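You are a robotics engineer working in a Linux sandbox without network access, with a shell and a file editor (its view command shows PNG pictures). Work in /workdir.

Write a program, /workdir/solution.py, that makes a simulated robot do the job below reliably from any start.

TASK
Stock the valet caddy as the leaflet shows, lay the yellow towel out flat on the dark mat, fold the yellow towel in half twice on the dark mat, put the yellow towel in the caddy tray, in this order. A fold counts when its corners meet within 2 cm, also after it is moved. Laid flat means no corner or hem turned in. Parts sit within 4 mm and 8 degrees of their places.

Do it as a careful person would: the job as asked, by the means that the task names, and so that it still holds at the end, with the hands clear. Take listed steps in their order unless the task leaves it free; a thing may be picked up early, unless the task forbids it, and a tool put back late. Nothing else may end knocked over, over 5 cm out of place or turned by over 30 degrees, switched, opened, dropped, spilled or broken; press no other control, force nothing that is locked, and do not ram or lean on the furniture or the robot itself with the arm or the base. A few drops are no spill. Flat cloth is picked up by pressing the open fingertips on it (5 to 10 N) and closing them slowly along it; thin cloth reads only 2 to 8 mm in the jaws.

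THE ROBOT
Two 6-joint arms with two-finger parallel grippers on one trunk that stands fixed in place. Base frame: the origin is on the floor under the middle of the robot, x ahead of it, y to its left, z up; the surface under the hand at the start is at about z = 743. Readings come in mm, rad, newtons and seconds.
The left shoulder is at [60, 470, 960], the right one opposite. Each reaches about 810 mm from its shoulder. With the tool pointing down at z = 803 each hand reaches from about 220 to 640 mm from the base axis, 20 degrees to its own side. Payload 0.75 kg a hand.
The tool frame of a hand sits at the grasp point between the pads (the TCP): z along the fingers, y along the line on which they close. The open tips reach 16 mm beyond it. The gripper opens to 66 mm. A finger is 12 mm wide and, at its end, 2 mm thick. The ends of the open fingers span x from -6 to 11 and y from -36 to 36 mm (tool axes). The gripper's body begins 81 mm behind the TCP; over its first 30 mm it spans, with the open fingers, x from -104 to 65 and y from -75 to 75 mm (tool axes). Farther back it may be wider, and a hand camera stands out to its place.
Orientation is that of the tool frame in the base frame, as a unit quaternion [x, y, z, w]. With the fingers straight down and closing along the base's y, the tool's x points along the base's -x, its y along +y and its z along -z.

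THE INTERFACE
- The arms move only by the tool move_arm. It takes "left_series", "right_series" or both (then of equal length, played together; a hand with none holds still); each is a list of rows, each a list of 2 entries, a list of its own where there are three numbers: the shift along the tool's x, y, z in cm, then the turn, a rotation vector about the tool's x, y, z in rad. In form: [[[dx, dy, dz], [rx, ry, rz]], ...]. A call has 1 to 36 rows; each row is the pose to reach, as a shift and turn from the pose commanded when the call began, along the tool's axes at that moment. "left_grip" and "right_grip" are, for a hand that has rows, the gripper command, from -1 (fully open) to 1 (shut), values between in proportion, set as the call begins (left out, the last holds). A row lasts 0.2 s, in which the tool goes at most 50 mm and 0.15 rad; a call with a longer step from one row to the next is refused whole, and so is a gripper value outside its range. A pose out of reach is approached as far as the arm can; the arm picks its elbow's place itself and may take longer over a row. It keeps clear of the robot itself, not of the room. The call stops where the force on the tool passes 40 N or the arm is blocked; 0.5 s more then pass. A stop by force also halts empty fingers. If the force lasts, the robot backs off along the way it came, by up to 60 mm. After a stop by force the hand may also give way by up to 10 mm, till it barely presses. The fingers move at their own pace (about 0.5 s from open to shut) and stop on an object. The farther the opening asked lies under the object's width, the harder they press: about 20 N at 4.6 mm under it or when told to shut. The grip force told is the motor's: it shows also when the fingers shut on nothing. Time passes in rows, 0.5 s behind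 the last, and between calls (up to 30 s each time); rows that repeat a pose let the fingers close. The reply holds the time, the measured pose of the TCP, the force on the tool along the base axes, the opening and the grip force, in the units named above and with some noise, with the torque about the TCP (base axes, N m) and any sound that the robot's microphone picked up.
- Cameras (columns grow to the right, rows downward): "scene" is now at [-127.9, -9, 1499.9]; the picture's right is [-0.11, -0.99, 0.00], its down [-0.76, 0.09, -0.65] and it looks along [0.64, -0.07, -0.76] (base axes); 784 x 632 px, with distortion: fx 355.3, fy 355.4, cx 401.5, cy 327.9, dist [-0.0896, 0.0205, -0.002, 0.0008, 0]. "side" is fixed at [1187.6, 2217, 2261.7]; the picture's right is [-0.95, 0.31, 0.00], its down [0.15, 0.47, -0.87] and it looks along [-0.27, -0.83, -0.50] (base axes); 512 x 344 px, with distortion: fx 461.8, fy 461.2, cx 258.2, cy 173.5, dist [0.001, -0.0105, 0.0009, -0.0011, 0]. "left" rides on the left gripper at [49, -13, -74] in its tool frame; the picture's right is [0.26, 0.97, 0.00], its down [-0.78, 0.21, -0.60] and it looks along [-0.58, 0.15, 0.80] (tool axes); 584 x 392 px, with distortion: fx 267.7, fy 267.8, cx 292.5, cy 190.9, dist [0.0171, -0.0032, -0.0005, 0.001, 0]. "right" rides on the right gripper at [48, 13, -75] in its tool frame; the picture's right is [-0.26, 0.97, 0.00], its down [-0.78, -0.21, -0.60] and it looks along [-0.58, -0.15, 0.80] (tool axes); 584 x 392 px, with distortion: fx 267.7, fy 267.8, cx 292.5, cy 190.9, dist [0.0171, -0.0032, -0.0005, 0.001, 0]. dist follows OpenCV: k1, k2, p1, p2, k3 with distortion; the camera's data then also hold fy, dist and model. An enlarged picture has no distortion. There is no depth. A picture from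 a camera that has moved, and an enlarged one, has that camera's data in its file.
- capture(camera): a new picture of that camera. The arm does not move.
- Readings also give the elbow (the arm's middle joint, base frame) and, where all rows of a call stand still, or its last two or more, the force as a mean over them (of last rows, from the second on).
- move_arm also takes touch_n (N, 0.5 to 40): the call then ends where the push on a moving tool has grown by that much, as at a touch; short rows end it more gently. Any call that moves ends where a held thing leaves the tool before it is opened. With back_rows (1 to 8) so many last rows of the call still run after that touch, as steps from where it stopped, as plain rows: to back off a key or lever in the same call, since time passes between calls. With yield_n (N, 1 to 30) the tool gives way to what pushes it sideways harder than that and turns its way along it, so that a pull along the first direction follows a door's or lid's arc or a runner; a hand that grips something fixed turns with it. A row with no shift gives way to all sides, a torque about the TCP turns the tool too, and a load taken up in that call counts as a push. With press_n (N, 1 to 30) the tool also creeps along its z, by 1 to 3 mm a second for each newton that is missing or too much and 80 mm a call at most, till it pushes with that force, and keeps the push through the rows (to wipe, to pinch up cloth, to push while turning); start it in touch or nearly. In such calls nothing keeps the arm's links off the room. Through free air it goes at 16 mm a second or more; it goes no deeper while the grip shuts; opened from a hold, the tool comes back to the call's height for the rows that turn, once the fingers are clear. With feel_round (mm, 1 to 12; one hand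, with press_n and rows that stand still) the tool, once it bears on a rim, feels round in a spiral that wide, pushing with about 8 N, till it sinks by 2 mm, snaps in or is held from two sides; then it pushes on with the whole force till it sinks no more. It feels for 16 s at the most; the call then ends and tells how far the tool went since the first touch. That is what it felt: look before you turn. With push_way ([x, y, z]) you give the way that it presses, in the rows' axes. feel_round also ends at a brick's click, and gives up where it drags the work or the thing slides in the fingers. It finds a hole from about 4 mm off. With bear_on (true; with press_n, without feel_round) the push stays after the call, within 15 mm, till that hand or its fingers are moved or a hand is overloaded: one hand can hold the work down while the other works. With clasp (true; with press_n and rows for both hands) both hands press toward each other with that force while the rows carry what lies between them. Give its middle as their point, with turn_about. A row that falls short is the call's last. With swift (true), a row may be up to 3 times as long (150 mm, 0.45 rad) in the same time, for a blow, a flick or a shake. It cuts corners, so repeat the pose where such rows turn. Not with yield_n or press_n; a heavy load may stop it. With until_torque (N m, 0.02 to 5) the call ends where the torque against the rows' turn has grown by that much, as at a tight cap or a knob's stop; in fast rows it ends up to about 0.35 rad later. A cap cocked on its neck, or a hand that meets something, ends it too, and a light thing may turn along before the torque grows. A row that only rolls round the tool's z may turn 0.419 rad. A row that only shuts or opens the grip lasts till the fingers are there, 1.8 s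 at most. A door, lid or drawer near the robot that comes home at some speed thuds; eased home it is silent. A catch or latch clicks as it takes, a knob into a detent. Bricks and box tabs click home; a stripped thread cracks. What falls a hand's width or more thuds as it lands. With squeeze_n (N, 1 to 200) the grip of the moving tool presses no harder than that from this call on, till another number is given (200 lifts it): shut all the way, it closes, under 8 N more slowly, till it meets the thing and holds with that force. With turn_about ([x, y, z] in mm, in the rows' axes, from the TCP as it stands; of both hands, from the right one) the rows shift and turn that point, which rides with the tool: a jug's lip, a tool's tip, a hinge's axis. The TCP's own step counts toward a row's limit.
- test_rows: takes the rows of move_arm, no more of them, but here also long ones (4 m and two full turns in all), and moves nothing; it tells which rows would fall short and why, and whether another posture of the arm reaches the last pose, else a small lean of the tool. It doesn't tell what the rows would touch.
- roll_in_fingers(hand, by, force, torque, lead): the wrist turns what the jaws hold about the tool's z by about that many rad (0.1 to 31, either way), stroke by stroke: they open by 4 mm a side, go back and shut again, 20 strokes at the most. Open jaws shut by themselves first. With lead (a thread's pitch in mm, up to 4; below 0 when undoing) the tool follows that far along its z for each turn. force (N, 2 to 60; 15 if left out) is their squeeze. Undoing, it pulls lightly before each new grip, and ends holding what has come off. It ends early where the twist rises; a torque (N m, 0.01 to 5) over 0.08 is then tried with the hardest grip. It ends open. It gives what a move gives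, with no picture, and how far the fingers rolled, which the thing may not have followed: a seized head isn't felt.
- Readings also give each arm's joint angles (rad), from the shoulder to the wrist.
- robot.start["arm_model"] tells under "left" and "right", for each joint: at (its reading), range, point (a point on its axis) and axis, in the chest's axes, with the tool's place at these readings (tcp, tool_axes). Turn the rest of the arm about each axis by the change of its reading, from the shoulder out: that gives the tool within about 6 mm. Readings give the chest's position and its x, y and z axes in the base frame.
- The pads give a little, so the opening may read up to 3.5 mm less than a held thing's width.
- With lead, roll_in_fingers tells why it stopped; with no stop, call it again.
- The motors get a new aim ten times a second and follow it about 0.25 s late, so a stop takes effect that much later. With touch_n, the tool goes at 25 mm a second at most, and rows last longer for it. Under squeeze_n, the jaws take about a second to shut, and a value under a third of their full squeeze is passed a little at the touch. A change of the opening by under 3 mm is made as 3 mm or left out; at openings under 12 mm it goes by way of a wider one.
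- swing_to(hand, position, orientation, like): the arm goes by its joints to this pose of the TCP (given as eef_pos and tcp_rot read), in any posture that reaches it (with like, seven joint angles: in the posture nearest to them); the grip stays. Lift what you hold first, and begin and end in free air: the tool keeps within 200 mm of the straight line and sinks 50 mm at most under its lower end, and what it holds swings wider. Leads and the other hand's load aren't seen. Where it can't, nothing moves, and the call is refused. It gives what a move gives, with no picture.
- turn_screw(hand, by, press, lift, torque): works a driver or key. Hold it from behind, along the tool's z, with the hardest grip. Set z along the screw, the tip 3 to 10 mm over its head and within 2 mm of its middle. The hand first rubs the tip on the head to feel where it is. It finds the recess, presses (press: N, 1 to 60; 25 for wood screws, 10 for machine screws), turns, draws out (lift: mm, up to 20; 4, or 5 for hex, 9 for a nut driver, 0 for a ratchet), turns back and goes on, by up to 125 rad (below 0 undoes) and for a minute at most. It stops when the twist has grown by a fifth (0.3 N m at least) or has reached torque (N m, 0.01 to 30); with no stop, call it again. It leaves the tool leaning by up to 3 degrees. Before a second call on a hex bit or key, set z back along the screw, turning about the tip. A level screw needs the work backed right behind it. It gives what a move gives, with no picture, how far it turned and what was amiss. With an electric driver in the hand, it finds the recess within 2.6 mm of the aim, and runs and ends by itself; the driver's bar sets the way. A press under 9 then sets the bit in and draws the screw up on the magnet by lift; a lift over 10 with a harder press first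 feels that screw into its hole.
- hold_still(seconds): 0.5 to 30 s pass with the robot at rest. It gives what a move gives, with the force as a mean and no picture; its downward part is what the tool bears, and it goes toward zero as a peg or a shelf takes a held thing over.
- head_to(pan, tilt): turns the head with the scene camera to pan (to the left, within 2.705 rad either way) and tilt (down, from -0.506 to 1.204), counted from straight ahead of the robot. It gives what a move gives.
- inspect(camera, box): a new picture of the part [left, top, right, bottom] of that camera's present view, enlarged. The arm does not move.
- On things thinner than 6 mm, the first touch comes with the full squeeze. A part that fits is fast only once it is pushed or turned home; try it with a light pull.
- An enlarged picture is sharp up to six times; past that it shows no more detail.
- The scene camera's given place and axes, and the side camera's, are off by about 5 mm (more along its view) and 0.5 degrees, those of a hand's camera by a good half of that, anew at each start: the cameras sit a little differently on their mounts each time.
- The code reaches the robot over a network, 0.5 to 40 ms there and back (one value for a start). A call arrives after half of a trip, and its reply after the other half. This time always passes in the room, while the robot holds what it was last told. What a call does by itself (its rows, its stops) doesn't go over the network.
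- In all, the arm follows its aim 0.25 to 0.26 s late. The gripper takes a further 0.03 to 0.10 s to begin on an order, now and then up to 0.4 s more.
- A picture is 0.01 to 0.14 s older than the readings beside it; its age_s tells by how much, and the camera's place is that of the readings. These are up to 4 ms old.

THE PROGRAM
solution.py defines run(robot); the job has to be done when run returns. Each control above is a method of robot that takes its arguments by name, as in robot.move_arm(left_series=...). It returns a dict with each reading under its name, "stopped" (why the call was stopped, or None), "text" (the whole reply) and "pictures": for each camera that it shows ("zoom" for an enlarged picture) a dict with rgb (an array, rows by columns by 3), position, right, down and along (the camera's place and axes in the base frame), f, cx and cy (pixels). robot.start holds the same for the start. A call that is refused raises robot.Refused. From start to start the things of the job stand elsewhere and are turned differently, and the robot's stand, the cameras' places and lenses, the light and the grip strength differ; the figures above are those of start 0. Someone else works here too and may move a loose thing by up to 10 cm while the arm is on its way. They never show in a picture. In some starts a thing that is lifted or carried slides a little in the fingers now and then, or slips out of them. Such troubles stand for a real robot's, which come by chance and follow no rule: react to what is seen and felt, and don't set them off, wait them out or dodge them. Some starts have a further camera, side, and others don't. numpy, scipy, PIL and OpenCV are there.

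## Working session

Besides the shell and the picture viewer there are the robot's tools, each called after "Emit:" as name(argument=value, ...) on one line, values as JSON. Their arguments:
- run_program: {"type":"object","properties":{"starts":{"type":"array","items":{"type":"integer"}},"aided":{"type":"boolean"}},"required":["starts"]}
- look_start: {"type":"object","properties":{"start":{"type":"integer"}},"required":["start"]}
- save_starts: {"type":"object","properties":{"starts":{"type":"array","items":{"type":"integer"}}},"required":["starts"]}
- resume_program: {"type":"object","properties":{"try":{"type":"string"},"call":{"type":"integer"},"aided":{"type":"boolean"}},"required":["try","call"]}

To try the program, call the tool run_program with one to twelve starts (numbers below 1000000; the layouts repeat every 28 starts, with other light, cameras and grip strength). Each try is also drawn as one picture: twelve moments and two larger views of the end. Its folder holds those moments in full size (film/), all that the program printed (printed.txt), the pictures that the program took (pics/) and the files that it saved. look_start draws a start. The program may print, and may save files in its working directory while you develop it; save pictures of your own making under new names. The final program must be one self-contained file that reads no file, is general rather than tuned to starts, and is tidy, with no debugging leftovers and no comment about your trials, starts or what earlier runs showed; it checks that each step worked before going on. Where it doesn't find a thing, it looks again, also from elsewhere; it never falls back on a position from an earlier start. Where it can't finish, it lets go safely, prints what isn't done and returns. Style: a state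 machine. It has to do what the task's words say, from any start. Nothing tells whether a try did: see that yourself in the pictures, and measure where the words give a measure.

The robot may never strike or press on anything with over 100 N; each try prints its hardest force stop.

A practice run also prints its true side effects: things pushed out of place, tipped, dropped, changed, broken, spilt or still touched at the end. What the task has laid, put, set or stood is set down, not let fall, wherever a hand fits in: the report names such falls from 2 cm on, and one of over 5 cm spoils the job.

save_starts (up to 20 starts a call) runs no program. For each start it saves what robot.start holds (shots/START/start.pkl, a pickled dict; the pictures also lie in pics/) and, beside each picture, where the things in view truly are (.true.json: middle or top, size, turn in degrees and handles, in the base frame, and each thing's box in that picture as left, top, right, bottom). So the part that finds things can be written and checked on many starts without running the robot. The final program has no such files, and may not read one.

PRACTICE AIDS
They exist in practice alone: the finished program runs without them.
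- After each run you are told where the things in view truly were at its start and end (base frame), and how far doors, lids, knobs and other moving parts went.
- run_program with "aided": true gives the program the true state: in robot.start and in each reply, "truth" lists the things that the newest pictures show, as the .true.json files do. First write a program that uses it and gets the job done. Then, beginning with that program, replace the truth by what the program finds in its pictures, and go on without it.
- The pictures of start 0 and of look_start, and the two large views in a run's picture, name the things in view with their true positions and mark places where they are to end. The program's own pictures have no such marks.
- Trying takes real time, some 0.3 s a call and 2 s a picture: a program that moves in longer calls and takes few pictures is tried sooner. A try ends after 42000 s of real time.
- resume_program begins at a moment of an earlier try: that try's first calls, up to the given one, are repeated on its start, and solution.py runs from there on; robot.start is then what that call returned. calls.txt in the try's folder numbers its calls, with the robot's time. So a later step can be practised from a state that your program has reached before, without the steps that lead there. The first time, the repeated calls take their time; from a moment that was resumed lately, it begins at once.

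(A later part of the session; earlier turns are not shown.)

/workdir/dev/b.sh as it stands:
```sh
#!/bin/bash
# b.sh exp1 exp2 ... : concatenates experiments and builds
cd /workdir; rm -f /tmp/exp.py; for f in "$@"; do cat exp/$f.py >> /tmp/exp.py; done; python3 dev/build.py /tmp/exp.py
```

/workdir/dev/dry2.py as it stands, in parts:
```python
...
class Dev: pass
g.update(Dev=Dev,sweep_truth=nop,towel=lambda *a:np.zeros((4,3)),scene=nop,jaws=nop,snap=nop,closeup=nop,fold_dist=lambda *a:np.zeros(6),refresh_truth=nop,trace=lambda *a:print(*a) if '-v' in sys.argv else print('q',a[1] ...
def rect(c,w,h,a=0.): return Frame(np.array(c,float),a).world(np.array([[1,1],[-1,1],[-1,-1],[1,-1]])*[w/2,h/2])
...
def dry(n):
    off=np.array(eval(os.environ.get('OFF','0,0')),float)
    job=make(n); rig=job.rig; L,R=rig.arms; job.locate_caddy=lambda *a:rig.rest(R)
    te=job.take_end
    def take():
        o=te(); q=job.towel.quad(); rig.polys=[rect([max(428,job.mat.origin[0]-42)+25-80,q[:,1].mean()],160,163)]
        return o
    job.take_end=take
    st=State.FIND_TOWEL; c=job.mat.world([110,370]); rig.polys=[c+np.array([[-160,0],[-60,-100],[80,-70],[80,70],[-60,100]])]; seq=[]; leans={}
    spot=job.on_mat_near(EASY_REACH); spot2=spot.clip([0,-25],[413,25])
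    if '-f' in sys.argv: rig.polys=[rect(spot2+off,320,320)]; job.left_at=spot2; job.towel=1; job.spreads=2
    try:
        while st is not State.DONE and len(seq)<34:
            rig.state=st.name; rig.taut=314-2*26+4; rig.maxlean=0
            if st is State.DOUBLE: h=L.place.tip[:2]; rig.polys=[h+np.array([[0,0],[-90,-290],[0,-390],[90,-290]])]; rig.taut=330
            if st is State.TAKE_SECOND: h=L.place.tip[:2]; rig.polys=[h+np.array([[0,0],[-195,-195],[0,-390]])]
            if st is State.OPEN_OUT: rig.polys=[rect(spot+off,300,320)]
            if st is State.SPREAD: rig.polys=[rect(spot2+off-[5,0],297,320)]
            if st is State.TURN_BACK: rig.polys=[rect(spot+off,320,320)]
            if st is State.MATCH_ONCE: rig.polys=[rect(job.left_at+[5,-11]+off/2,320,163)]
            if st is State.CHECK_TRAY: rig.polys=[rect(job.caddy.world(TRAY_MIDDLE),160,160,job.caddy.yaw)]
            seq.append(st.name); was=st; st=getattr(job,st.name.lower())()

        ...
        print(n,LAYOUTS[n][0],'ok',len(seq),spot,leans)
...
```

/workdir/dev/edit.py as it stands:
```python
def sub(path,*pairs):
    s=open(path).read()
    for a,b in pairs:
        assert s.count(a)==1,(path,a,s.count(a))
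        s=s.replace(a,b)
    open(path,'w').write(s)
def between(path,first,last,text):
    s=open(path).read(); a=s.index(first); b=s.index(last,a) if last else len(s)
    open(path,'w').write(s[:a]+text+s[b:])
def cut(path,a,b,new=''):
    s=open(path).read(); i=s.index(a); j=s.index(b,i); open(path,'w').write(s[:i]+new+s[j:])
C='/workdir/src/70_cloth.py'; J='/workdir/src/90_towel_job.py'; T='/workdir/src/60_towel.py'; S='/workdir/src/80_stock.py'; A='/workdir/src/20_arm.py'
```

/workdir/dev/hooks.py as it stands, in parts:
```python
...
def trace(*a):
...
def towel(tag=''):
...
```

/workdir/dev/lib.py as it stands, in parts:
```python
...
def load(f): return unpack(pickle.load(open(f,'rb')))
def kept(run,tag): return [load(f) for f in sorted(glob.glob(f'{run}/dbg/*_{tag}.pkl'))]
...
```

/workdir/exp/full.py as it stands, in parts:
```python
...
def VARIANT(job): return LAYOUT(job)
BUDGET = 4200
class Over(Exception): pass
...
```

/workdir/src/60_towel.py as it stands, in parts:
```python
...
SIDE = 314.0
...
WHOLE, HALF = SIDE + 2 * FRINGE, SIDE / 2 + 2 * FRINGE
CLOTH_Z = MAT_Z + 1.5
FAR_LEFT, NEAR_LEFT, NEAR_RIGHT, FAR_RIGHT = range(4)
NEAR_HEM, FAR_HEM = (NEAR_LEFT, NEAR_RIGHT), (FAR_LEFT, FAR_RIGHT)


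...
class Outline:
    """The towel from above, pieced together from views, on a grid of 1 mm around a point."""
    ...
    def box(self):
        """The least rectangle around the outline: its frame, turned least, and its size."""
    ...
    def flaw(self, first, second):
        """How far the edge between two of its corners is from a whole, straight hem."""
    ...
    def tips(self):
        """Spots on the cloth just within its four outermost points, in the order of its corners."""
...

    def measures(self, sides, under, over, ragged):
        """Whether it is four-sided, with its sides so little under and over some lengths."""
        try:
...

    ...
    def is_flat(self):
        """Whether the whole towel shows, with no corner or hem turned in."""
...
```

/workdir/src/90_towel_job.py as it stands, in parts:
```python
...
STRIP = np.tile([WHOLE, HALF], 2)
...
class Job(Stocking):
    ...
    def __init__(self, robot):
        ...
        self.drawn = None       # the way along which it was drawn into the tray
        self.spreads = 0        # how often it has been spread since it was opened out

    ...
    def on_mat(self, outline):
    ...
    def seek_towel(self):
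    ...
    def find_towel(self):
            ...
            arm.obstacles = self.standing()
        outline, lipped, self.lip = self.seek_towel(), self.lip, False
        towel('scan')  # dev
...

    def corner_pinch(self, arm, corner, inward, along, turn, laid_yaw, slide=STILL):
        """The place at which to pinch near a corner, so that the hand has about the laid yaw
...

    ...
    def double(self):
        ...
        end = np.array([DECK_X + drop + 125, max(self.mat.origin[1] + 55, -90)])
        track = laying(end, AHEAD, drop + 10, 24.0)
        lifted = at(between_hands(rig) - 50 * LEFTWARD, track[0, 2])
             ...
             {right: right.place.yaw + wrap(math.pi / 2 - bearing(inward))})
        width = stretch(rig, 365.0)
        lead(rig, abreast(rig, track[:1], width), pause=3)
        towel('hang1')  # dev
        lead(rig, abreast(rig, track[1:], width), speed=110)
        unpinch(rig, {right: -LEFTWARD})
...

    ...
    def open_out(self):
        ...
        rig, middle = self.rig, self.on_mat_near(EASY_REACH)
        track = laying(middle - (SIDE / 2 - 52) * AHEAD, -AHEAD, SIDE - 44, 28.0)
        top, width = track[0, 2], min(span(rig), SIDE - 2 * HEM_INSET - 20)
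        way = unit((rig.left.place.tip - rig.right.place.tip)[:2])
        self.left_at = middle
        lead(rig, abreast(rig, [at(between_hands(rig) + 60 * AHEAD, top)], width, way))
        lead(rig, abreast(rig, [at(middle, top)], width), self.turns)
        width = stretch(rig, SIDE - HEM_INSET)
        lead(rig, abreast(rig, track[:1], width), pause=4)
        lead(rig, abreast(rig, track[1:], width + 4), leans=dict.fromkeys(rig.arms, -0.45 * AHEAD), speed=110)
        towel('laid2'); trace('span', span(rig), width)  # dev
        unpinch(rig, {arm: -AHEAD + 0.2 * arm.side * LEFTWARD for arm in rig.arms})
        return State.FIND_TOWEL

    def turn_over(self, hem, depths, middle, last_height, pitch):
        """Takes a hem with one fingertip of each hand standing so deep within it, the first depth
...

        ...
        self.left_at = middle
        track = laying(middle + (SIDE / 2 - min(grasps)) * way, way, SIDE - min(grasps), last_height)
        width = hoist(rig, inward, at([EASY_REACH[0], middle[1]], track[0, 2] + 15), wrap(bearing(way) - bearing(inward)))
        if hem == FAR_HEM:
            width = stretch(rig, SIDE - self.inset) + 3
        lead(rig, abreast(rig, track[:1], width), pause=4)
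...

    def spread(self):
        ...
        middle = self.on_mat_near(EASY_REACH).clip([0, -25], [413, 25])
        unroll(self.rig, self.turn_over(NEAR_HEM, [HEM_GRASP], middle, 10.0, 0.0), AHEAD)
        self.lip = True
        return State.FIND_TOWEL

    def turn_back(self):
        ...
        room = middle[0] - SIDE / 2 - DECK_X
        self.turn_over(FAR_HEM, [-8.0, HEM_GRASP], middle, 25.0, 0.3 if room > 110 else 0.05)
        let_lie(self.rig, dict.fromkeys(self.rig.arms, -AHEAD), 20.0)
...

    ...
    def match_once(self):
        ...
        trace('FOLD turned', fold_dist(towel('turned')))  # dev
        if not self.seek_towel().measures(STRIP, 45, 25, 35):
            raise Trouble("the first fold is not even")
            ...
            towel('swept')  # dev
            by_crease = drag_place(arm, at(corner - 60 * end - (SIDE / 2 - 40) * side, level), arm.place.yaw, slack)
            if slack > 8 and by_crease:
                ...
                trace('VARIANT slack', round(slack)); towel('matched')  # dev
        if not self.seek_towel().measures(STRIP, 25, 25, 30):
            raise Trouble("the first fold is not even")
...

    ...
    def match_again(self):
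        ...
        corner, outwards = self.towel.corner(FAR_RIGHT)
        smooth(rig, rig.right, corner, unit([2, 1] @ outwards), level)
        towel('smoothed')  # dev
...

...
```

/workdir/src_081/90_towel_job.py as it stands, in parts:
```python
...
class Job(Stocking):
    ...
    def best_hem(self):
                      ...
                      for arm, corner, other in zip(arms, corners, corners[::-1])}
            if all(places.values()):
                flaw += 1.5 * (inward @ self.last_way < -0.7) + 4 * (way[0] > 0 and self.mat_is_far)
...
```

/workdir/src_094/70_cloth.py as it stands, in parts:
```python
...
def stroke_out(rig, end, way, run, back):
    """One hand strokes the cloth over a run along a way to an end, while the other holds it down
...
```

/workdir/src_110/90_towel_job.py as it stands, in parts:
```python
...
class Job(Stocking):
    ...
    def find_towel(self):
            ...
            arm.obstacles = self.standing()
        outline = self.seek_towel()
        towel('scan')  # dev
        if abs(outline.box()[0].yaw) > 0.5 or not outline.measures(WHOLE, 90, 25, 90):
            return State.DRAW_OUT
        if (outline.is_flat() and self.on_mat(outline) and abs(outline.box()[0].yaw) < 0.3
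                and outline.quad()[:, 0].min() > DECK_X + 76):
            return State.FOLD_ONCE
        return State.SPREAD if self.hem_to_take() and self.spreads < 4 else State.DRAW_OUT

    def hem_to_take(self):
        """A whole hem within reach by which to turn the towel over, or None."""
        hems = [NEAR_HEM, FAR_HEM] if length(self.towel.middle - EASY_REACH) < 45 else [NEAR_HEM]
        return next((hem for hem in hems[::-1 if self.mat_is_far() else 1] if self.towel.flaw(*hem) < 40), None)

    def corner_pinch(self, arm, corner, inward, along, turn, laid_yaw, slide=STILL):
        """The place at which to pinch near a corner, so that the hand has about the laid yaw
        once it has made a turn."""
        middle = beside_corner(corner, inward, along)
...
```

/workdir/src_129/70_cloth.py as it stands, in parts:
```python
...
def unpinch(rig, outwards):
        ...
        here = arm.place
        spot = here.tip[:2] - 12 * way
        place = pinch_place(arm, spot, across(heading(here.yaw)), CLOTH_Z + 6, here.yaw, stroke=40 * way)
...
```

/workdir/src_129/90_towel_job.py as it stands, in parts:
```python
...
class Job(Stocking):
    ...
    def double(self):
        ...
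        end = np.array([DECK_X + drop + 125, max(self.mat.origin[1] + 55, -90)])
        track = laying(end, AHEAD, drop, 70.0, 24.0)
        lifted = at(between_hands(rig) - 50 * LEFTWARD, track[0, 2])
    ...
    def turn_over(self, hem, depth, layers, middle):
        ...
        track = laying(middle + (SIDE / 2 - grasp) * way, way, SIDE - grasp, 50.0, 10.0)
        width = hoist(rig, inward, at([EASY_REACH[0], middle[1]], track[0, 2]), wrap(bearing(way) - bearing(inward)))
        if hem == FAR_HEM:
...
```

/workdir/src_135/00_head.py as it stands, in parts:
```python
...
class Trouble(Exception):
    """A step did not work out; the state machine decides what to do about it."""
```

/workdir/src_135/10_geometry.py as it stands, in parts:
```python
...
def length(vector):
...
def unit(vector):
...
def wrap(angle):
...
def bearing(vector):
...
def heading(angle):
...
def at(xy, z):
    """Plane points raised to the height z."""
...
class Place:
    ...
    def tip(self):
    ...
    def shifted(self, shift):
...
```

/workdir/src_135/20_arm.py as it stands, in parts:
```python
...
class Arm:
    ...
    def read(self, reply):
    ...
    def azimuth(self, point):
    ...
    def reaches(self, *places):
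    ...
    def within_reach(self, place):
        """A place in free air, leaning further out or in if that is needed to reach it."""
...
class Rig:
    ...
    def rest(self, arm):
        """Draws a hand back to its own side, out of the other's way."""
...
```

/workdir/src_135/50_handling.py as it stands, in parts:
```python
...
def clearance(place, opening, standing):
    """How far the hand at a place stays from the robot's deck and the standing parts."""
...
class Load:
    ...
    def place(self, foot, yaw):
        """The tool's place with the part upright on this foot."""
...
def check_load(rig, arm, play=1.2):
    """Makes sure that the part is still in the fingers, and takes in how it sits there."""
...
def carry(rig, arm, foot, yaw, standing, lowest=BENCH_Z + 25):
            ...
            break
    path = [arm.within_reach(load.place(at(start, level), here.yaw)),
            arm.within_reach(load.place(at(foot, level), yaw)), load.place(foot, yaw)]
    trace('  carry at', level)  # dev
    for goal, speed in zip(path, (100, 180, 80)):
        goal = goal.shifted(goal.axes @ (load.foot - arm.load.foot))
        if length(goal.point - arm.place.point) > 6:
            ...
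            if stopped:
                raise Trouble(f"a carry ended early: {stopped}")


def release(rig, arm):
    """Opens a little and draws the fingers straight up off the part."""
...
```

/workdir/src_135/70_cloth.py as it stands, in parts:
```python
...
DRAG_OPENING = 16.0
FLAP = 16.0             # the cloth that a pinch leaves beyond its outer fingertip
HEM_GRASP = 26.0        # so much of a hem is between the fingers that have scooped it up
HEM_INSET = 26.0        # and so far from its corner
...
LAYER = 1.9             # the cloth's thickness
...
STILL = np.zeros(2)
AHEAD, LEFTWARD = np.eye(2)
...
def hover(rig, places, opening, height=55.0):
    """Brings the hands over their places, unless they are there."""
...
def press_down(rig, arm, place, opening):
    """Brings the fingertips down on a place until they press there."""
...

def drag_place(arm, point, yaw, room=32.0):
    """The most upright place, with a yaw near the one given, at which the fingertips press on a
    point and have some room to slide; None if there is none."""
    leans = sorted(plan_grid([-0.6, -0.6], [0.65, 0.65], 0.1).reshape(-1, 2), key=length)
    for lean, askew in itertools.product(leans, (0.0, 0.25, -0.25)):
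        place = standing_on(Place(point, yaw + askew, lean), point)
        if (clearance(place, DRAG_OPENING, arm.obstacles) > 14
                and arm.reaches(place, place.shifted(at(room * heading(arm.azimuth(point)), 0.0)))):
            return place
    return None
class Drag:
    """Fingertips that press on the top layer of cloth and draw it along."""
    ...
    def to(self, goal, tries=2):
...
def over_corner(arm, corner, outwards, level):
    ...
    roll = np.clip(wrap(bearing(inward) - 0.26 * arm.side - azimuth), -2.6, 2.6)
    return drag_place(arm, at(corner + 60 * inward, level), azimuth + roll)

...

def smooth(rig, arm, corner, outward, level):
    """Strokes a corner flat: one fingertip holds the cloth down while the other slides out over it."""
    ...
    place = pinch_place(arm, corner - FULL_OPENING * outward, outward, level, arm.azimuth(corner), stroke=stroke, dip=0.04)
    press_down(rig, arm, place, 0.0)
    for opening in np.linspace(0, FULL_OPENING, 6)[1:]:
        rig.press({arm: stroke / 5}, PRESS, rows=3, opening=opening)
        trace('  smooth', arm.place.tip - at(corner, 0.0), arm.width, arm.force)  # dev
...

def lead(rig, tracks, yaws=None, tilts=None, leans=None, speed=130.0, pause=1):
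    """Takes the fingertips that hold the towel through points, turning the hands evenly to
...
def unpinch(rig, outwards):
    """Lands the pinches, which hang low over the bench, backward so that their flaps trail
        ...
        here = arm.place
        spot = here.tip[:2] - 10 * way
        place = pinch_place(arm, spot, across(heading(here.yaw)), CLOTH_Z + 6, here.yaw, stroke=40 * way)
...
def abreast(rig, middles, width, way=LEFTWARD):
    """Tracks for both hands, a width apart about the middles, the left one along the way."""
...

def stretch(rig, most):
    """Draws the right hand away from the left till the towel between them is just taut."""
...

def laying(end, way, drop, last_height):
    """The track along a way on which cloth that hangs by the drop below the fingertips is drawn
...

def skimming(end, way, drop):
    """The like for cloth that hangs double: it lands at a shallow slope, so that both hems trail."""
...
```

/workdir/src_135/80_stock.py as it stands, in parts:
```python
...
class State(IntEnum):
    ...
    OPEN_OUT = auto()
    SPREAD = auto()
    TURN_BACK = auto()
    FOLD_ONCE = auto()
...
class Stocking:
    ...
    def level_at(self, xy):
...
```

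```bash
cd /workdir; cat > /tmp/e.py <<'EOF'
import sys; sys.path.insert(0,'dev')
from edit import *
old=open('src_129/70_cloth.py').read()
lay=old[old.index('def laying('):old.index('def skimming(')]
s=open(C).read(); s=s[:s.index('def laying(')]+lay+s[s.index('def skimming('):]; open(C,'w').write(s)
sub(C,("spot = here.tip[:2] - 10 * way","spot = here.tip[:2] - 12 * way"),
('''def lead(rig, tracks,''','''def pull_apart(rig, places, strokes):
    """Presses both hands' fingertips on the cloth and slides each in turn by its stroke."""
    hover(rig, places, 0.0)
    with Drag(rig, rig.left, places[rig.left], 0.0) as left, Drag(rig, rig.right, places[rig.right], 0.0) as right:
        for drag in (left, right):
            drag.to(drag.spot + strokes[drag.arm], tries=1)


def lead(rig, tracks,'''),
("def stretch(rig, most):","def tauten(rig, most):"))
sub(T,("NEAR_HEM, FAR_HEM = (NEAR_LEFT, NEAR_RIGHT), (FAR_LEFT, FAR_RIGHT)","NEAR_HEM, FAR_HEM = (NEAR_LEFT, NEAR_RIGHT), (FAR_LEFT, FAR_RIGHT)\nLEFT_HEM, RIGHT_HEM = (FAR_LEFT, NEAR_LEFT), (NEAR_RIGHT, FAR_RIGHT)"),
('''    def measures(self, sides''','''    def slack(self, hem):
        """How much too short an edge is, and how hollow."""
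        ends = self.tips()[list(hem)]
        depths = [cv2.pointPolygonTest(self.border.astype(np.float32), tuple(point), True) for point in np.linspace(*ends, 20)]
        return np.array([SIDE - 18 - length(ends[1] - ends[0]), 10 - min(depths)]).clip(0)

    def measures(self, sides'''))
sub(J,("track = laying(end, AHEAD, drop + 10, 24.0)","track = laying(end, AHEAD, drop, 70.0, 24.0)"),
("width = stretch(rig, 365.0)","width = tauten(rig, 365.0)"),
("track = laying(middle - (SIDE / 2 - 52) * AHEAD, -AHEAD, SIDE - 44, 28.0)","track = laying(middle - (SIDE / 2 - 38 - FLAP) * AHEAD, -AHEAD, SIDE - 44 - FLAP, 60.0, 6 + FLAP)"),
("width = stretch(rig, SIDE - HEM_INSET)","width = tauten(rig, SIDE - HEM_INSET)"),
("lead(rig, abreast(rig, track[1:], width + 4), leans=dict.fromkeys(rig.arms, -0.45 * AHEAD), speed=110)","lead(rig, abreast(rig, track[1:], width), speed=110)"),
('''        unpinch(rig, {arm: -AHEAD + 0.2 * arm.side * LEFTWARD for arm in rig.arms})
''','''        unpinch(rig, {arm: -AHEAD + 0.3 * arm.side * LEFTWARD for arm in rig.arms})
        self.tended, self.lip = [], False
'''),
("def turn_over(self, hem, depths, middle, last_height, pitch):","def turn_over(self, hem, depths, middle, pitch):"),
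("way, SIDE - min(grasps), last_height)","way, SIDE - min(grasps), 50.0, 14.0)"),
("        self.left_at = middle\n        track = laying(middle + (SIDE / 2 - min","        self.left_at, self.tended, self.lip = middle, [], hem == NEAR_HEM\n        track = laying(middle + (SIDE / 2 - min"),
("track[0, 2] + 15), wrap(bearing(way) - bearing(inward)))","track[0, 2]), wrap(bearing(way) - bearing(inward)))"),
("width = stretch(rig, SIDE - self.inset) + 3","width = tauten(rig, SIDE - self.inset)"),
("[HEM_GRASP], middle, 10.0, 0.0), AHEAD)\n        self.lip = True\n","[HEM_GRASP], middle, 0.0), AHEAD)\n"),
("middle, 25.0, 0.3 if room > 110 else 0.05)","middle, 0.3 if room > 110 else 0.05)"),
("        self.spreads = 0        #","        self.tended = []        # the hems that have been stretched and the corners smoothed since it was laid\n        self.spreads = 0        #"),
("        if not self.seek_towel().measures(STRIP, 25, 25, 30):","        if not self.seek_towel().measures(STRIP, 45, 25, 35):"),
)
s=open(J).read()
a=s.index("        outline, lipped, self.lip = self.seek_towel()"); b=s.index("    def corner_pinch(")
s=s[:a]+'''        outline = self.seek_towel()
        towel('scan')  # dev
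        if abs(outline.box()[0].yaw) > 0.5 or not outline.measures(WHOLE, 90, 25, 90):
            return State.DRAW_OUT
        nearly, flat = outline.measures(WHOLE, 32, 12, 24), outline.is_flat()
        unsmoothed = nearly and FAR_RIGHT not in self.tended
        if not flat and not (unsmoothed and self.lip) and any(self.stretchings()):
            return State.STRETCH
        if unsmoothed:
            return State.SMOOTH
        if flat and abs(outline.box()[0].yaw) < 0.2 and self.on_mat(outline):
            return State.FOLD_ONCE
        if self.lip and nearly:
            return State.TURN_BACK
        return State.SPREAD if outline.flaw(*NEAR_HEM) < 40 and self.spreads < 3 else State.DRAW_OUT

'''+s[b:]
a=s.index("    def turn_over(")
s=s[:a]+'''    def stretchings(self):
        """The slack hems that are in reach and have not been stretched yet, the worst first; each
        with the hands' places at its ends and their strokes."""
        slacks = {hem: self.towel.slack(hem) for hem in (LEFT_HEM, NEAR_HEM, RIGHT_HEM, FAR_HEM) if hem not in self.tended}
        trace('slacks', *slacks.items())  # dev
        for hem in sorted(slacks, key=lambda hem: -slacks[hem].sum()):
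            ends, places, strokes = self.towel.tips()[list(hem)], {}, {}
            outward = unit(ends.mean(0) - self.towel.middle)
            for arm, end, other in zip(self.rig.arms, ends, ends[::-1]):
                strokes[arm] = (slacks[hem][0] / 2 + 6) * unit(end - other) + 4 * outward
                room = max(strokes[arm] @ heading(arm.azimuth(end)), 0) + 8
                places[arm] = drag_place(arm, at(end, self.level_at(end) + LAYER), arm.azimuth(end), room)
            if slacks[hem].sum() > 12 and all(places.values()):
                yield hem, places, strokes

    def stretch(self):
        """Draws the ends of a hem apart, which opens pleats and pulls out what is tucked in between them."""
        hem, places, strokes = next(self.stretchings())
        trace('HEM', hem, *strokes.values())  # dev
        self.tended.append(hem)
        pull_apart(self.rig, places, strokes)
        return State.FIND_TOWEL

    def smooth(self):
        """Strokes the far corners flat, which curl as the towel is laid."""
        self.tended += FAR_HEM
        for arm, number in zip(self.rig.arms, FAR_HEM):
            corner, outwards = self.towel.corner(number)
            self.rig.rest(self.rig.other(arm))
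            with suppress(Trouble):
                stroke_out(self.rig, arm, corner, unit(outwards.sum(0) + AHEAD), CLOTH_Z)
        return State.FIND_TOWEL

'''+s[a:]
s=s.replace("smooth(rig, rig.right, corner,","stroke_out(rig, rig.right, corner,")
open(J,'w').write(s)
sub(C,("def smooth(rig, arm, corner","def stroke_out(rig, arm, corner"))
sub(S,("    SPREAD = auto()\n","    STRETCH = auto()\n    SMOOTH = auto()\n    SPREAD = auto()\n"))
EOF
python3 /tmp/e.py; sed -n 60,230p src/80_stock.py
```

```text
        return views

    def calibrate(self):
        rig, turn = self.rig, self.failures[State.CALIBRATE]
        mat = self.mat or rough_mat(self.first_views)
        middle = mat.origin if mat else rig.left.shoulder[:2] * [1, 0] + [400.0, 0.0]
        for arm in rig.arms:
            rig.rest(arm)
        shots = [shot for arm in rig.arms for shot in survey(rig, arm, middle, 1 - 0.06 * turn)]
        self.mat = rough_mat([view for _, view in shots])
        if self.mat is None:
            raise Trouble("the mat is not to be seen")
        self.mat, misfit = calibrate(rig, self.mat, shots)
        trace('cal', self.mat.origin, self.mat.yaw * 1000, misfit)  # dev
        keep('cal', dict(mat=self.mat, L=(rig.left.offsets, rig.left.mount), R=(rig.right.offsets, rig.right.mount)))  # dev
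        if misfit > 0.6:
            raise Trouble("the pictures of the mat do not agree")
        for arm in rig.arms:
            balance_white(arm, self.mat, [view for own, view in shots if own is arm])
        return State.READ_LEAFLET

    def read_leaflet(self):
        rig, arm, turn = self.rig, self.rig.right, self.failures[State.READ_LEAFLET]
        for sideways in (-200, -80, -320, 40, 160):
            target = at(self.mat.world([MAT_HALF[0] + 90, sideways - 30 * turn]), 850.0 - 20 * turn)
            place = arm.aimed(target, 400, 0.0, np.array([0.7 - 0.1 * turn, 0.0]))
            if not arm.reaches(place):
                continue
            rig.go({arm: place}, opening=FULL_OPENING, pause=2)
            view = rig.look(arm)
            keep('leaf', view)  # dev
            for corners in caddy_drawings(view)[:3]:
                close = rig.enlarge(arm, view, view.origin + 400 * view.sight(corners) @ view.axes.T, 8)
                keep('leafz', close)  # dev
                for outline in caddy_drawings(close)[:2]:
                    self.layout = read_drawing(close, outline)
                    if self.layout:
                        trace('leaflet', sideways, [self.layout[part][0] for part in PARTS])  # dev
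                        return State.FIND_CADDY
        raise Trouble("the leaflet could not be read")

    def refined_caddy(self, view, caddy):
        for part in self.seated:
            view = without(view, part.shape, at(caddy.world(self.layout[part]), HOLE_Z))
        return measure_caddy(view, caddy, [self.layout[part] for part in self.seated])

    def locate_caddy(self, turn=0):
        arm, views = self.rig.right, []
        around = self.caddy.origin if self.caddy else self.mat.world([0.0, -2 * MAT_HALF[1]])
        for shift in ([0, 0], [0, -150], [120, 0], [-100, 0], [0, 150]):
            views += self.looks(arm, [at(around + shift, BLOCK_Z)], 420, turn)
            caddy, sure = find_caddy(views, around - 250, around + 250)
            trace('caddy', sure, caddy and caddy.origin)  # dev
            if sure > 0.45:
                for view in self.looks(arm, [at(caddy.world(BLOCK.mean(0)), BLOCK_Z)], 330, turn):
                    views.append(view)
                    caddy = find_caddy([view], caddy.origin - 30, caddy.origin + 30)[0] or caddy
                    caddy = self.refined_caddy(view, caddy)
                    if caddy:
                        self.caddy = caddy
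                        return view
        raise Trouble("the caddy is not to be seen")

    def find_caddy(self):
        self.locate_caddy(self.failures[State.FIND_CADDY])
        self.rig.rest(self.rig.right)
        return State.FIND_PARTS

    def find_parts(self):
        rig, turn = self.rig, sum(self.failures.values())
        wanted = [part for part in PARTS if part not in self.seated]
        low, high = self.mat.origin + WORK_AREA
        holes = [at(self.seat_of(part)[:2] + part.shape.radius * heading(np.arange(7)), BLOCK_Z) for part in wanted]
        views = []
        for arm, rows, least in ((rig.left, (480, 330), 0.45), (rig.left, (180, 40), 0.4),
                                 (rig.right, (-100, -350), 0.3)):
            rig.rest(rig.other(arm))
            spots = [[-130, rows[1]], [-130, rows[0]], [20, rows[0]], [20, rows[1]]]
            views += [view.behind(holes) for view in self.looks(arm, at(self.mat.world(spots), 800.0), 360, turn)]
            found = find_parts(views, wanted, low, high)
            keep('items', views)  # dev
            trace('parts', *[(part.colour, xy, sure) for part, (xy, sure) in found.items()])  # dev
            self.feet = {part: at(xy, self.level_at(xy)) for part, (xy, sure) in found.items() if sure > least}
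            if len(self.feet) == len(wanted) and (turn == 0 or arm is rig.right):
                return State.NEXT_PART
        raise Trouble("not all parts are to be seen")

    def next_part(self):
        if not self.feet:
            return State.CHECK_STOCK
        middle = self.handover_spot()
        self.part = min(self.feet, key=lambda part: (part.shape is STICK, self.layout[part][0] != 0,
                                                     length(self.feet[part] - middle)))
        near = length(self.feet[self.part][:2] - self.rig.right.shoulder[:2]) < 570
        return State.SEAT_PART if near else State.HAND_OVER

    def handover_spot(self, part=None):
        """A free spot on the mat, as near to both shoulders as may be."""
        spots = self.mat.world(plan_grid(30 - MAT_HALF, MAT_HALF - 29, 10.0).reshape(-1, 2))
        cost = np.max([length(spots - arm.shoulder[:2]) for arm in self.rig.arms], 0)
        cost += 2 * np.maximum(DECK_X + 125 - spots[:, 0], 0)
        for _, foot in self.standing(but=part) if part else []:
            cost += 3 * np.maximum(90 - length(spots - foot[:2]), 0)
        return at(spots[cost.argmin()], MAT_Z)

    def hand_over(self):
        rig, part = self.rig, self.part
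        standing = self.standing(but=part)
        rig.rest(rig.right)
        pick_up(rig, rig.left, part, self.feet[part], grips(part), standing)
        self.feet[part] = set_down(rig, rig.left, self.handover_spot(part), standing)
        return State.SEAT_PART

    def seat_part(self):
        rig, arm, part = self.rig, self.rig.right, self.part
        rig.rest(rig.left)
        standing = self.standing(but=part)
        load = best_grip(rig, arm, grips(part), self.seat_of(part), standing)[0]
        pick_up(rig, arm, part, self.feet[part], [load], standing)
        yaw = best_grip(rig, arm, [arm.load], self.seat_of(part), standing)[1].yaw
        peek = 7 * heading(yaw)     # so that the hole shows beside the held part
        carry(rig, arm, at(self.seat_of(part)[:2] + peek, BLOCK_Z + 30), yaw, standing)
        for attempt in range(3):
            view = check_load(rig, arm, play=3.0 if attempt else 1.2)
            view = without(view, part.shape, arm.place.world(arm.load.foot))
            caddy = self.refined_caddy(view, self.caddy)
            if caddy is None:
                raise Trouble("the caddy is not where it was")
            trace('  caddy moved', caddy.origin - self.caddy.origin, (caddy.yaw - self.caddy.yaw) * 1000)  # dev
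            self.caddy = caddy
            nudge = 1.5 * (attempt > 0) * heading(2.4 * (attempt + 2 * self.failures[State.SEAT_PART]))
            if sink_into(rig, arm, self.seat_of(part)[:2] + nudge, yaw):
                release(rig, arm)
                report(part)  # dev
                del self.feet[part]
                self.seated.append(part)
                return State.NEXT_PART if self.in_its_hole(rig.look(arm), part) else State.CHECK_STOCK
            rig.go({arm: [arm.load.place(at(self.seat_of(part)[:2] + shift, BLOCK_Z + 25), yaw)
                          for shift in (0.0, peek)]}, speed=50, pause=2)
        raise Trouble(f"the {part.name} does not go into its hole")

    def in_its_hole(self, view, part):
        seat = self.seat_of(part)
        sure = find_parts([view], [part], seat[:2] - 6, seat[:2] + 6, HOLE_Z)[part][1]
        trace('  seated', part.colour, sure)  # dev
        return sure > 0.35

    def check_stock(self):
        """Looks at the caddy, and again from other sides at each part that does not show in its hole."""
        arm = self.rig.right
        view = self.locate_caddy(self.failures[State.CHECK_STOCK])
        keep('stock', view, caddy=self.caddy)  # dev
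        missing = []
        for part in self.seated:
            top = self.seat_of(part) + part.shape.height * UP
            closer = (other for turn in range(4) for other in self.looks(arm, [top], 240, turn))
            if not any(self.in_its_hole(seen, part) for seen in itertools.chain([view], closer)):
                missing.append(part)
        self.rig.rest(arm)
        self.seated = [part for part in self.seated if part not in missing]
        if missing:
            raise Trouble(f"the {missing[0].name} does not stand in its hole")
        return State.FIND_TOWEL if len(self.seated) == len(PARTS) else State.FIND_PARTS

    def let_go(self):
        """Stands a held part on the mat and raises both hands."""
        for arm in self.rig.arms:
            arm.load = arm.load and felt_load(arm)
            if arm.load:
                self.feet[self.part] = set_down(self.rig, arm, self.handover_spot(self.part),
                                                self.standing(but=self.part))
```

```bash
cd /workdir; grep -n -B14 -A6 "TROUBLE" runs/135_start386/log.txt | cut -c1-200 | head -60
```

```text
24-[59 99s 102r]   held [0.4,0.04,0.16,0.58] 0 0.48
25-[59 99s 102r]   grip gap 45.20 pitch -0.00 roll -0.00
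26-[59 99s 102r]   carry at 773.00
27-[63 107s 112r]   held [-1.0,-2.45,-0.19,-3.85] -6 0.15
28-[65 110s 115r]   set [0.07,-1.73,-3.27] [1.4,-0.8,1.2]
29-[69 115s 119r] == SEAT_PART
30-[69 115s 119r] SAVED job
31-[71 118s 122r]   grip gap 31.00 pitch 0.00 roll -0.00
32-[71 118s 122r]   grip gap 45.00 pitch 0.00 roll -0.00
33-[73 122s 125r] orange seen 0.53 [-12.0,-9.0] [-4.4,-8.1,0.0]
34-[74 124s 126r]   settle [-1.59,-0.08] 4.05 4.09
35-[75 129s 130r]   settle [-0.56,3.37] -2.44 5.16
36-[76 130s 131r]   settle [0.17,1.26] -2.46 7.59
37-[77 132s 132r]   shut 0.00 [-1.9,0.5,63.4] [8.5,-0.5,-1000.0]
38:[78 133s 133r] TROUBLE a part is not in the fingers
39-[78 133s 133r] == FIND_CADDY
40-[78 133s 133r] SAVED job
41-[80 137s 137r] caddy 0.64 [371.0,-380.7]
42-[82 139s 139r] caddy contrast 0.44
43-[83 142s 141r] == FIND_PARTS
44-[83 142s 141r] SAVED job
45-[91 150s 150r] parts [blue,[379.1,513.4],0.75] [orange,[259.1,399.4],0.03] [red,[265.1,372.4],0.79] [black,[244.1,480.4],0.88] [white,[316.1,552.4],0.81] [green,[232.1,309.4],0.49] [purple,[241.1,5
46-[99 161s 162r] parts [blue,[379.1,510.4],0.90] [orange,[325.1,-8.6],0.56] [red,[265.1,372.4],1.05] [black,[244.1,480.4],0.86] [white,[316.1,549.4],0.68] [green,[235.1,297.4],0.70] [purple,[241.1,55
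47-[108 178s 180r] parts [blue,[379.1,510.4],0.90] [orange,[298.1,-29.6],0.49] [red,[265.1,372.4],1.05] [black,[244.1,480.4],0.86] [white,[316.1,549.4],0.68] [green,[235.1,297.4],0.70] [purple,[241.1,
48-[108 178s 180r] == NEXT_PART
49-[108 178s 180r] SAVED job
50-[108 178s 180r] == SEAT_PART
51-[108 178s 180r] SAVED job
52-[109 178s 182r]   grip gap 31.00 pitch 0.00 roll -0.00
53-[109 178s 182r]   grip gap 45.00 pitch 0.00 roll -0.00
54-[111 186s 187r] orange seen 0.43 [-9.0,9.0] None
55:[111 186s 187r] TROUBLE the wax bottle is not where it was
56-[111 186s 187r] == FIND_CADDY
57-[111 186s 187r] SAVED job
58-[113 189s 191r] caddy 0.64 [371.3,-380.7]
59-[115 192s 193r] caddy contrast 0.44
60-[116 195s 195r] == FIND_PARTS
61-[116 195s 195r] SAVED job
--
64-[142 244s 245r] parts [blue,[379.1,510.4],0.95] [orange,[319.1,18.4],0.59] [red,[265.1,372.4],1.08] [black,[244.1,480.4],0.87] [white,[319.1,549.4],0.77] [green,[235.1,300.4],0.76] [purple,[238.1,5
65-[142 244s 245r] == NEXT_PART
66-[142 244s 245r] SAVED job
67-[142 244s 245r] == SEAT_PART
68-[142 244s 245r] SAVED job
69-[143 244s 247r]   grip gap 31.00 pitch 0.00 roll -0.00
70-[143 244s 247r]   grip gap 53.14 pitch 0.00 roll -0.00
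71-[145 251s 250r] orange seen 0.35 [-21.0,-15.0] [-25.6,-14.2,0.0]
72-[145 251s 250r]   grip gap 45.00 pitch 0.00 roll -0.00
73-[147 252s 252r] orange seen 0.52 [-9.0,-12.0] [0.4,-10.4,0.0]
74-[148 254s 253r]   settle [0.18,-2.17] 7.09 9.71
75-[149 255s 254r]   settle [-0.43,-1.37] 6.30 11.29
76-[150 261s 258r]   settle [0.81,1.47] -2.84 5.12
77-[151 262s 259r]   shut 0.00 [-2.3,0.2,62.7] [4.9,1.6,-1000.0]
78:[152 263s 260r] TROUBLE a part is not in the fingers
79-[152 263s 260r] == FIND_CADDY
80-[152 263s 260r] SAVED job
81-[154 267s 264r] caddy 0.64 [371.3,-380.9]
82-[156 269s 267r] caddy contrast 0.44
83-[157 272s 269r] == FIND_PARTS
84-[157 272s 269r] SAVED job
```

```bash
cd /workdir/dev; cat > t2.py <<'EOF'
from vout import *
import glob,re
for n in (129,):
  for r in sorted(glob.glob(f'/workdir/runs/{n}_start*')):
    last=None; ks=kept(r,'scan')
    for l in open(r+'/log.txt'):
        if '] == ' in l and 'FIND_TOWEL' not in l: last=l.split('== ')[1].strip()
        if 'TOWEL scan' in l and last=='OPEN_OUT':
            c=int(l[1:].split()[0]); k=[k for k in ks if k['n']<=c][-1]; o=Outline(k['obj'],k['around'],300)
            print(r[-3:],c,*[np.round(o.slack(h)).astype(int) for h in (LEFT_HEM,NEAR_HEM,RIGHT_HEM,FAR_HEM)],'area %.2f'%(o.area/SIDE**2),o.is_flat(),o.measures(WHOLE,32,12,24))
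EOF
python3 t2.py 2>&1 | grep -v measures
```

```text
336 457 [30  0] [27  3] [2 2] [101   0] area 0.81 False False
336 544 [22  1] [11 14] [6 0] [48  0] area 0.88 False False
337 439 [0 1] [0 0] [3 2] [0 0] area 1.04 True True
337 860 [14  0] [0 1] [7 2] [13  0] area 0.99 False True
339 825 [13  0] [0 0] [4 4] [33  0] area 0.98 False False
339 1201 [29 16] [11  5] [18  0] [6 0] area 0.94 False False
340 464 [45  0] [4 5] [67  3] [3 3] area 0.85 False False
340 761 [44  0] [11 11] [23  1] [11  2] area 0.90 False False
342 459 [3 0] [0 0] [0 0] [1 1] area 1.04 True True
342 790 [80  1] [11 15] [1 0] [11  0] area 0.88 False False
345 445 [0 1] [0 0] [0 0] [61  0] area 0.95 False False
345 982 [1 0] [0 0] [10  0] [4 0] area 1.03 True True
346 487 [4 0] [10 15] [9 0] [1 0] area 0.98 False True
346 806 [47  0] [0 0] [21  0] [6 0] area 0.96 False True
349 448 [0 0] [0 1] [0 1] [5 0] area 1.04 True True
349 675 [41 26] [ 7 16] [9 0] [37  0] area 0.86 False False
349 770 [22  0] [ 4 21] [9 1] [35  0] area 0.94 False False
352 448 [2 0] [0 0] [4 2] [4 0] area 1.03 True True
352 819 [5 0] [ 9 14] [0 0] [4 2] area 0.99 False True
355 445 [3 0] [3 8] [11  0] [4 2] area 0.99 False True
358 451 [12 17] [12 19] [24  7] [9 0] area 0.91 False False
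358 964 [34  6] [39 25] [7 0] [72  0] area 0.83 False False
361 471 [0 0] [ 5 14] [11  0] [5 0] area 1.00 False True
361 930 [122  14] [5 1] [33  0] [42 13] area 0.71 False False
```

```bash
cd /workdir; cat > /tmp/e.py <<'EOF'
import sys; sys.path.insert(0,'dev')
from edit import *
H='src/50_handling.py'
sub(H,('''    path = [arm.within_reach(load.place(at(start, level), here.yaw)),
            arm.within_reach(load.place(at(foot, level), yaw)), load.place(foot, yaw)]
''','''    lifted, over = (arm.within_reach(load.place(at(end, level), turn)) for end, turn in ((start, here.yaw), (foot, yaw)))
'''),
('''    for goal, speed in zip(path, (100, 180, 80)):
''','''    for leg, (goal, speed) in enumerate([(lifted, 100), (lifted, 100), (over, 180), (load.place(foot, yaw), 80)]):
'''),
('''                raise Trouble(f"a carry ended early: {stopped}")
''','''                raise Trouble(f"a carry ended early: {stopped}")
        if leg == 0:        # a part that has slid is lifted further before it sets out
            check_load(rig, arm)
'''))
sub('dev/dry2.py',("rig.polys=[rect(spot+off,300,320)]","rig.polys=[rect(spot+off,298,298)]"),("len(seq)<34","len(seq)<60"),
("else print('B',end=' ')","else print('H%d%d'%a[1],end=' ') if a[0]=='HEM' else print('s',end='') if a[0]=='smoothing' else print('B',end=' ')"))
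sub(C,("    press_down(rig, arm, place, 0.0)\n    for opening in np.linspace(0, FULL","    press_down(rig, arm, place, 0.0)\n    trace('smoothing', place.lean)  # dev\n    for opening in np.linspace(0, FULL"))
EOF
python3 /tmp/e.py; dev/b.sh full; cd dev; (timeout 500 python3 dry2.py 0 5 3 > /tmp/d1.txt 2>&1 &) ; timeout 500 python3 dry2.py 1 6 22 ; sleep 3; cat /tmp/d1.txt
```

```text
H23 H01 H03 H12 ssssH01 ssB B sq 2 2 1 [435.0, -60.0] ok 32 [428. -19.] {'O': 0.92, 'A': 0.55}
     ('deck', 'STRETCH') (4, ('right', [268.0, 124.0, 751.0], 1.2, [-0.0, 0.4]))
H03 H23 H01 H12 ssssH23 H01 6 [435.0, 40.0] STRETCH Trouble('the right hand has no room') [('stretch', 206), ('pull_apart', 247), ('to', 183)]
     ('deck', 'STRETCH') (4, ('left', [267.0, -143.0, 751.0], -1.21, [-0.0, -0.5]))
     ('parts', 'STRETCH') (8, ('right', [587.0, -146.0, 750.0], 0.58, [0.2, 0.2]))
H23 22 [385.0, 40.0] STRETCH Trouble('the left hand has no room') [('stretch', 206), ('pull_apart', 247), ('to', 183)]
H03 H01 H12 ssssH01 ssB B sq 2 2 0 [485.0, -110.0] ok 30 [451. -69.] {'O': 1.02, 'A': 0.55}
     ('deck', 'STRETCH') (4, ('right', [246.0, 130.0, 749.0], 1.49, [-0.1, 0.5]))
```

```bash
cd /workdir; cat /tmp/d1.txt; cat > /tmp/e.py <<'EOF'
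import sys; sys.path.insert(0,'dev')
from edit import *
sub(C,('''def drag_place(arm, point, yaw, room=32.0):
    """The most upright place, with a yaw near the one given, at which the fingertips press on a
    point and have some room to slide; None if there is none."""''','''def drag_place(arm, point, yaw, stroke=STILL, spare=6.0):
    """The most upright place, with a yaw near the one given, at which the fingertips press on a
    point and can make a stroke with some reach to spare; None if there is none."""'''),
('''        if (clearance(place, DRAG_OPENING, arm.obstacles) > 14
                and arm.reaches(place, place.shifted(at(room * heading(arm.azimuth(point)), 0.0)))):
''','''        if all(clearance(end, DRAG_OPENING, arm.obstacles) > gap and arm.reaches(end, end.shifted(farther))
               for end, gap in ((place, 14), (place.shifted(at(stroke, 0.0)), 9))):
'''),
('''    for lean, askew in itertools.product(leans, (0.0, 0.25, -0.25)):
''','''    farther = at(spare * heading(arm.azimuth(point)), 0.0)
    for lean, askew in itertools.product(leans, (0.0, 0.25, -0.25)):
'''),
("level), azimuth + roll)","level), azimuth + roll, spare=32.0)"))
sub(J,("level), arm.place.yaw, slack)","level), arm.place.yaw, -slack * side)"),
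('''        for hem in sorted(slacks, key=lambda hem: -slacks[hem].sum()):
''','''        for hem in sorted((hem for hem in slacks if slacks[hem].sum() > 10), key=lambda hem: -slacks[hem] @ [1, 2]):
'''),
('''                room = max(strokes[arm] @ heading(arm.azimuth(end)), 0) + 8
''',''),
("arm.azimuth(end), room)","arm.azimuth(end), strokes[arm])"),
("            if slacks[hem].sum() > 12 and all(places.values()):","            if all(places.values()):"))
EOF
python3 /tmp/e.py; dev/b.sh full; cd dev; (timeout 200 python3 dry2.py 6 > /tmp/d1.txt 2>&1 &) ; time timeout 200 python3 dry2.py 22 ; sleep 5; cat /tmp/d1.txt
```

```text
H03 H01 H12 ssssH01 ssB B sq 2 2 0 [485.0, -110.0] ok 30 [451. -69.] {'O': 1.02, 'A': 0.55}
     ('deck', 'STRETCH') (4, ('right', [246.0, 130.0, 749.0], 1.49, [-0.1, 0.5]))
H12 ssssH01 ssB B sq 2 2 5 [485.0, -160.0] ok 26 [ 451. -119.] {'O': 1.02, 'A': 0.55}
     ('deck', 'STRETCH') (4, ('right', [246.0, 130.0, 749.0], 1.49, [-0.1, 0.5]))
H23 3 [385.0, -10.0] STRETCH Trouble('the left hand has no room') [('stretch', 206), ('pull_apart', 247), ('to', 183)]
H23 H03 H12 H01 ssssssB B sq 2 -2 22 [385.0, 40.0] ok 30 [419.   0.] {'O': 0.73, 'A': 0.55}
     ('deck', 'STRETCH') (4, ('right', [258.0, 144.0, 752.0], 1.23, [-0.1, 0.6]))
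H03 H23 H01 H12 ssssssB B sq 2 -2 6 [435.0, 40.0] ok 30 [428.   0.] {'O': 0.73, 'A': 0.55}
     ('deck', 'STRETCH') (4, ('left', [267.0, -143.0, 751.0], -1.21, [-0.0, -0.5]))
     ('parts', 'STRETCH') (5, ('right', [571.0, -161.0, 749.0], 0.33, [0.1, 0.2]))
real	0m31.033s
user	0m28.890s
sys	0m1.672s
```

```bash
cd /workdir; cat > /tmp/e.py <<'EOF'
import sys; sys.path.insert(0,'dev')
from edit import *
sub(C,('''        if all(clearance(end, DRAG_OPENING, arm.obstacles) > gap and arm.reaches(end, end.shifted(farther))
               for end, gap in ((place, 14), (place.shifted(at(stroke, 0.0)), 9))):
''','''        if all(arm.reaches(end, end.shifted(farther)) and clearance(end, DRAG_OPENING, arm.obstacles) > 14
               for end in (place, place.shifted(at(stroke, 0.0)))):
'''))
sub('exp/full.py',("BUDGET = 4200","BUDGET = 2900"))
EOF
python3 /tmp/e.py; dev/b.sh full; cp -r src src_136; cd dev; (timeout 200 python3 dry2.py 6 > /tmp/d1.txt 2>&1 &) ; timeout 200 python3 dry2.py 0 ; sleep 3; cat /tmp/d1.txt
```

```text
H03 H01 H12 ssssH01 ssB B sq 2 2 0 [485.0, -110.0] ok 30 [451. -69.] {'O': 1.02, 'A': 0.55}
H03 H23 H01 H12 ssssssB B sq 2 -2 6 [435.0, 40.0] ok 30 [428.   0.] {'O': 0.73, 'A': 0.55}
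     ('parts', 'STRETCH') (5, ('right', [571.0, -161.0, 749.0], 0.33, [0.1, 0.2]))
```

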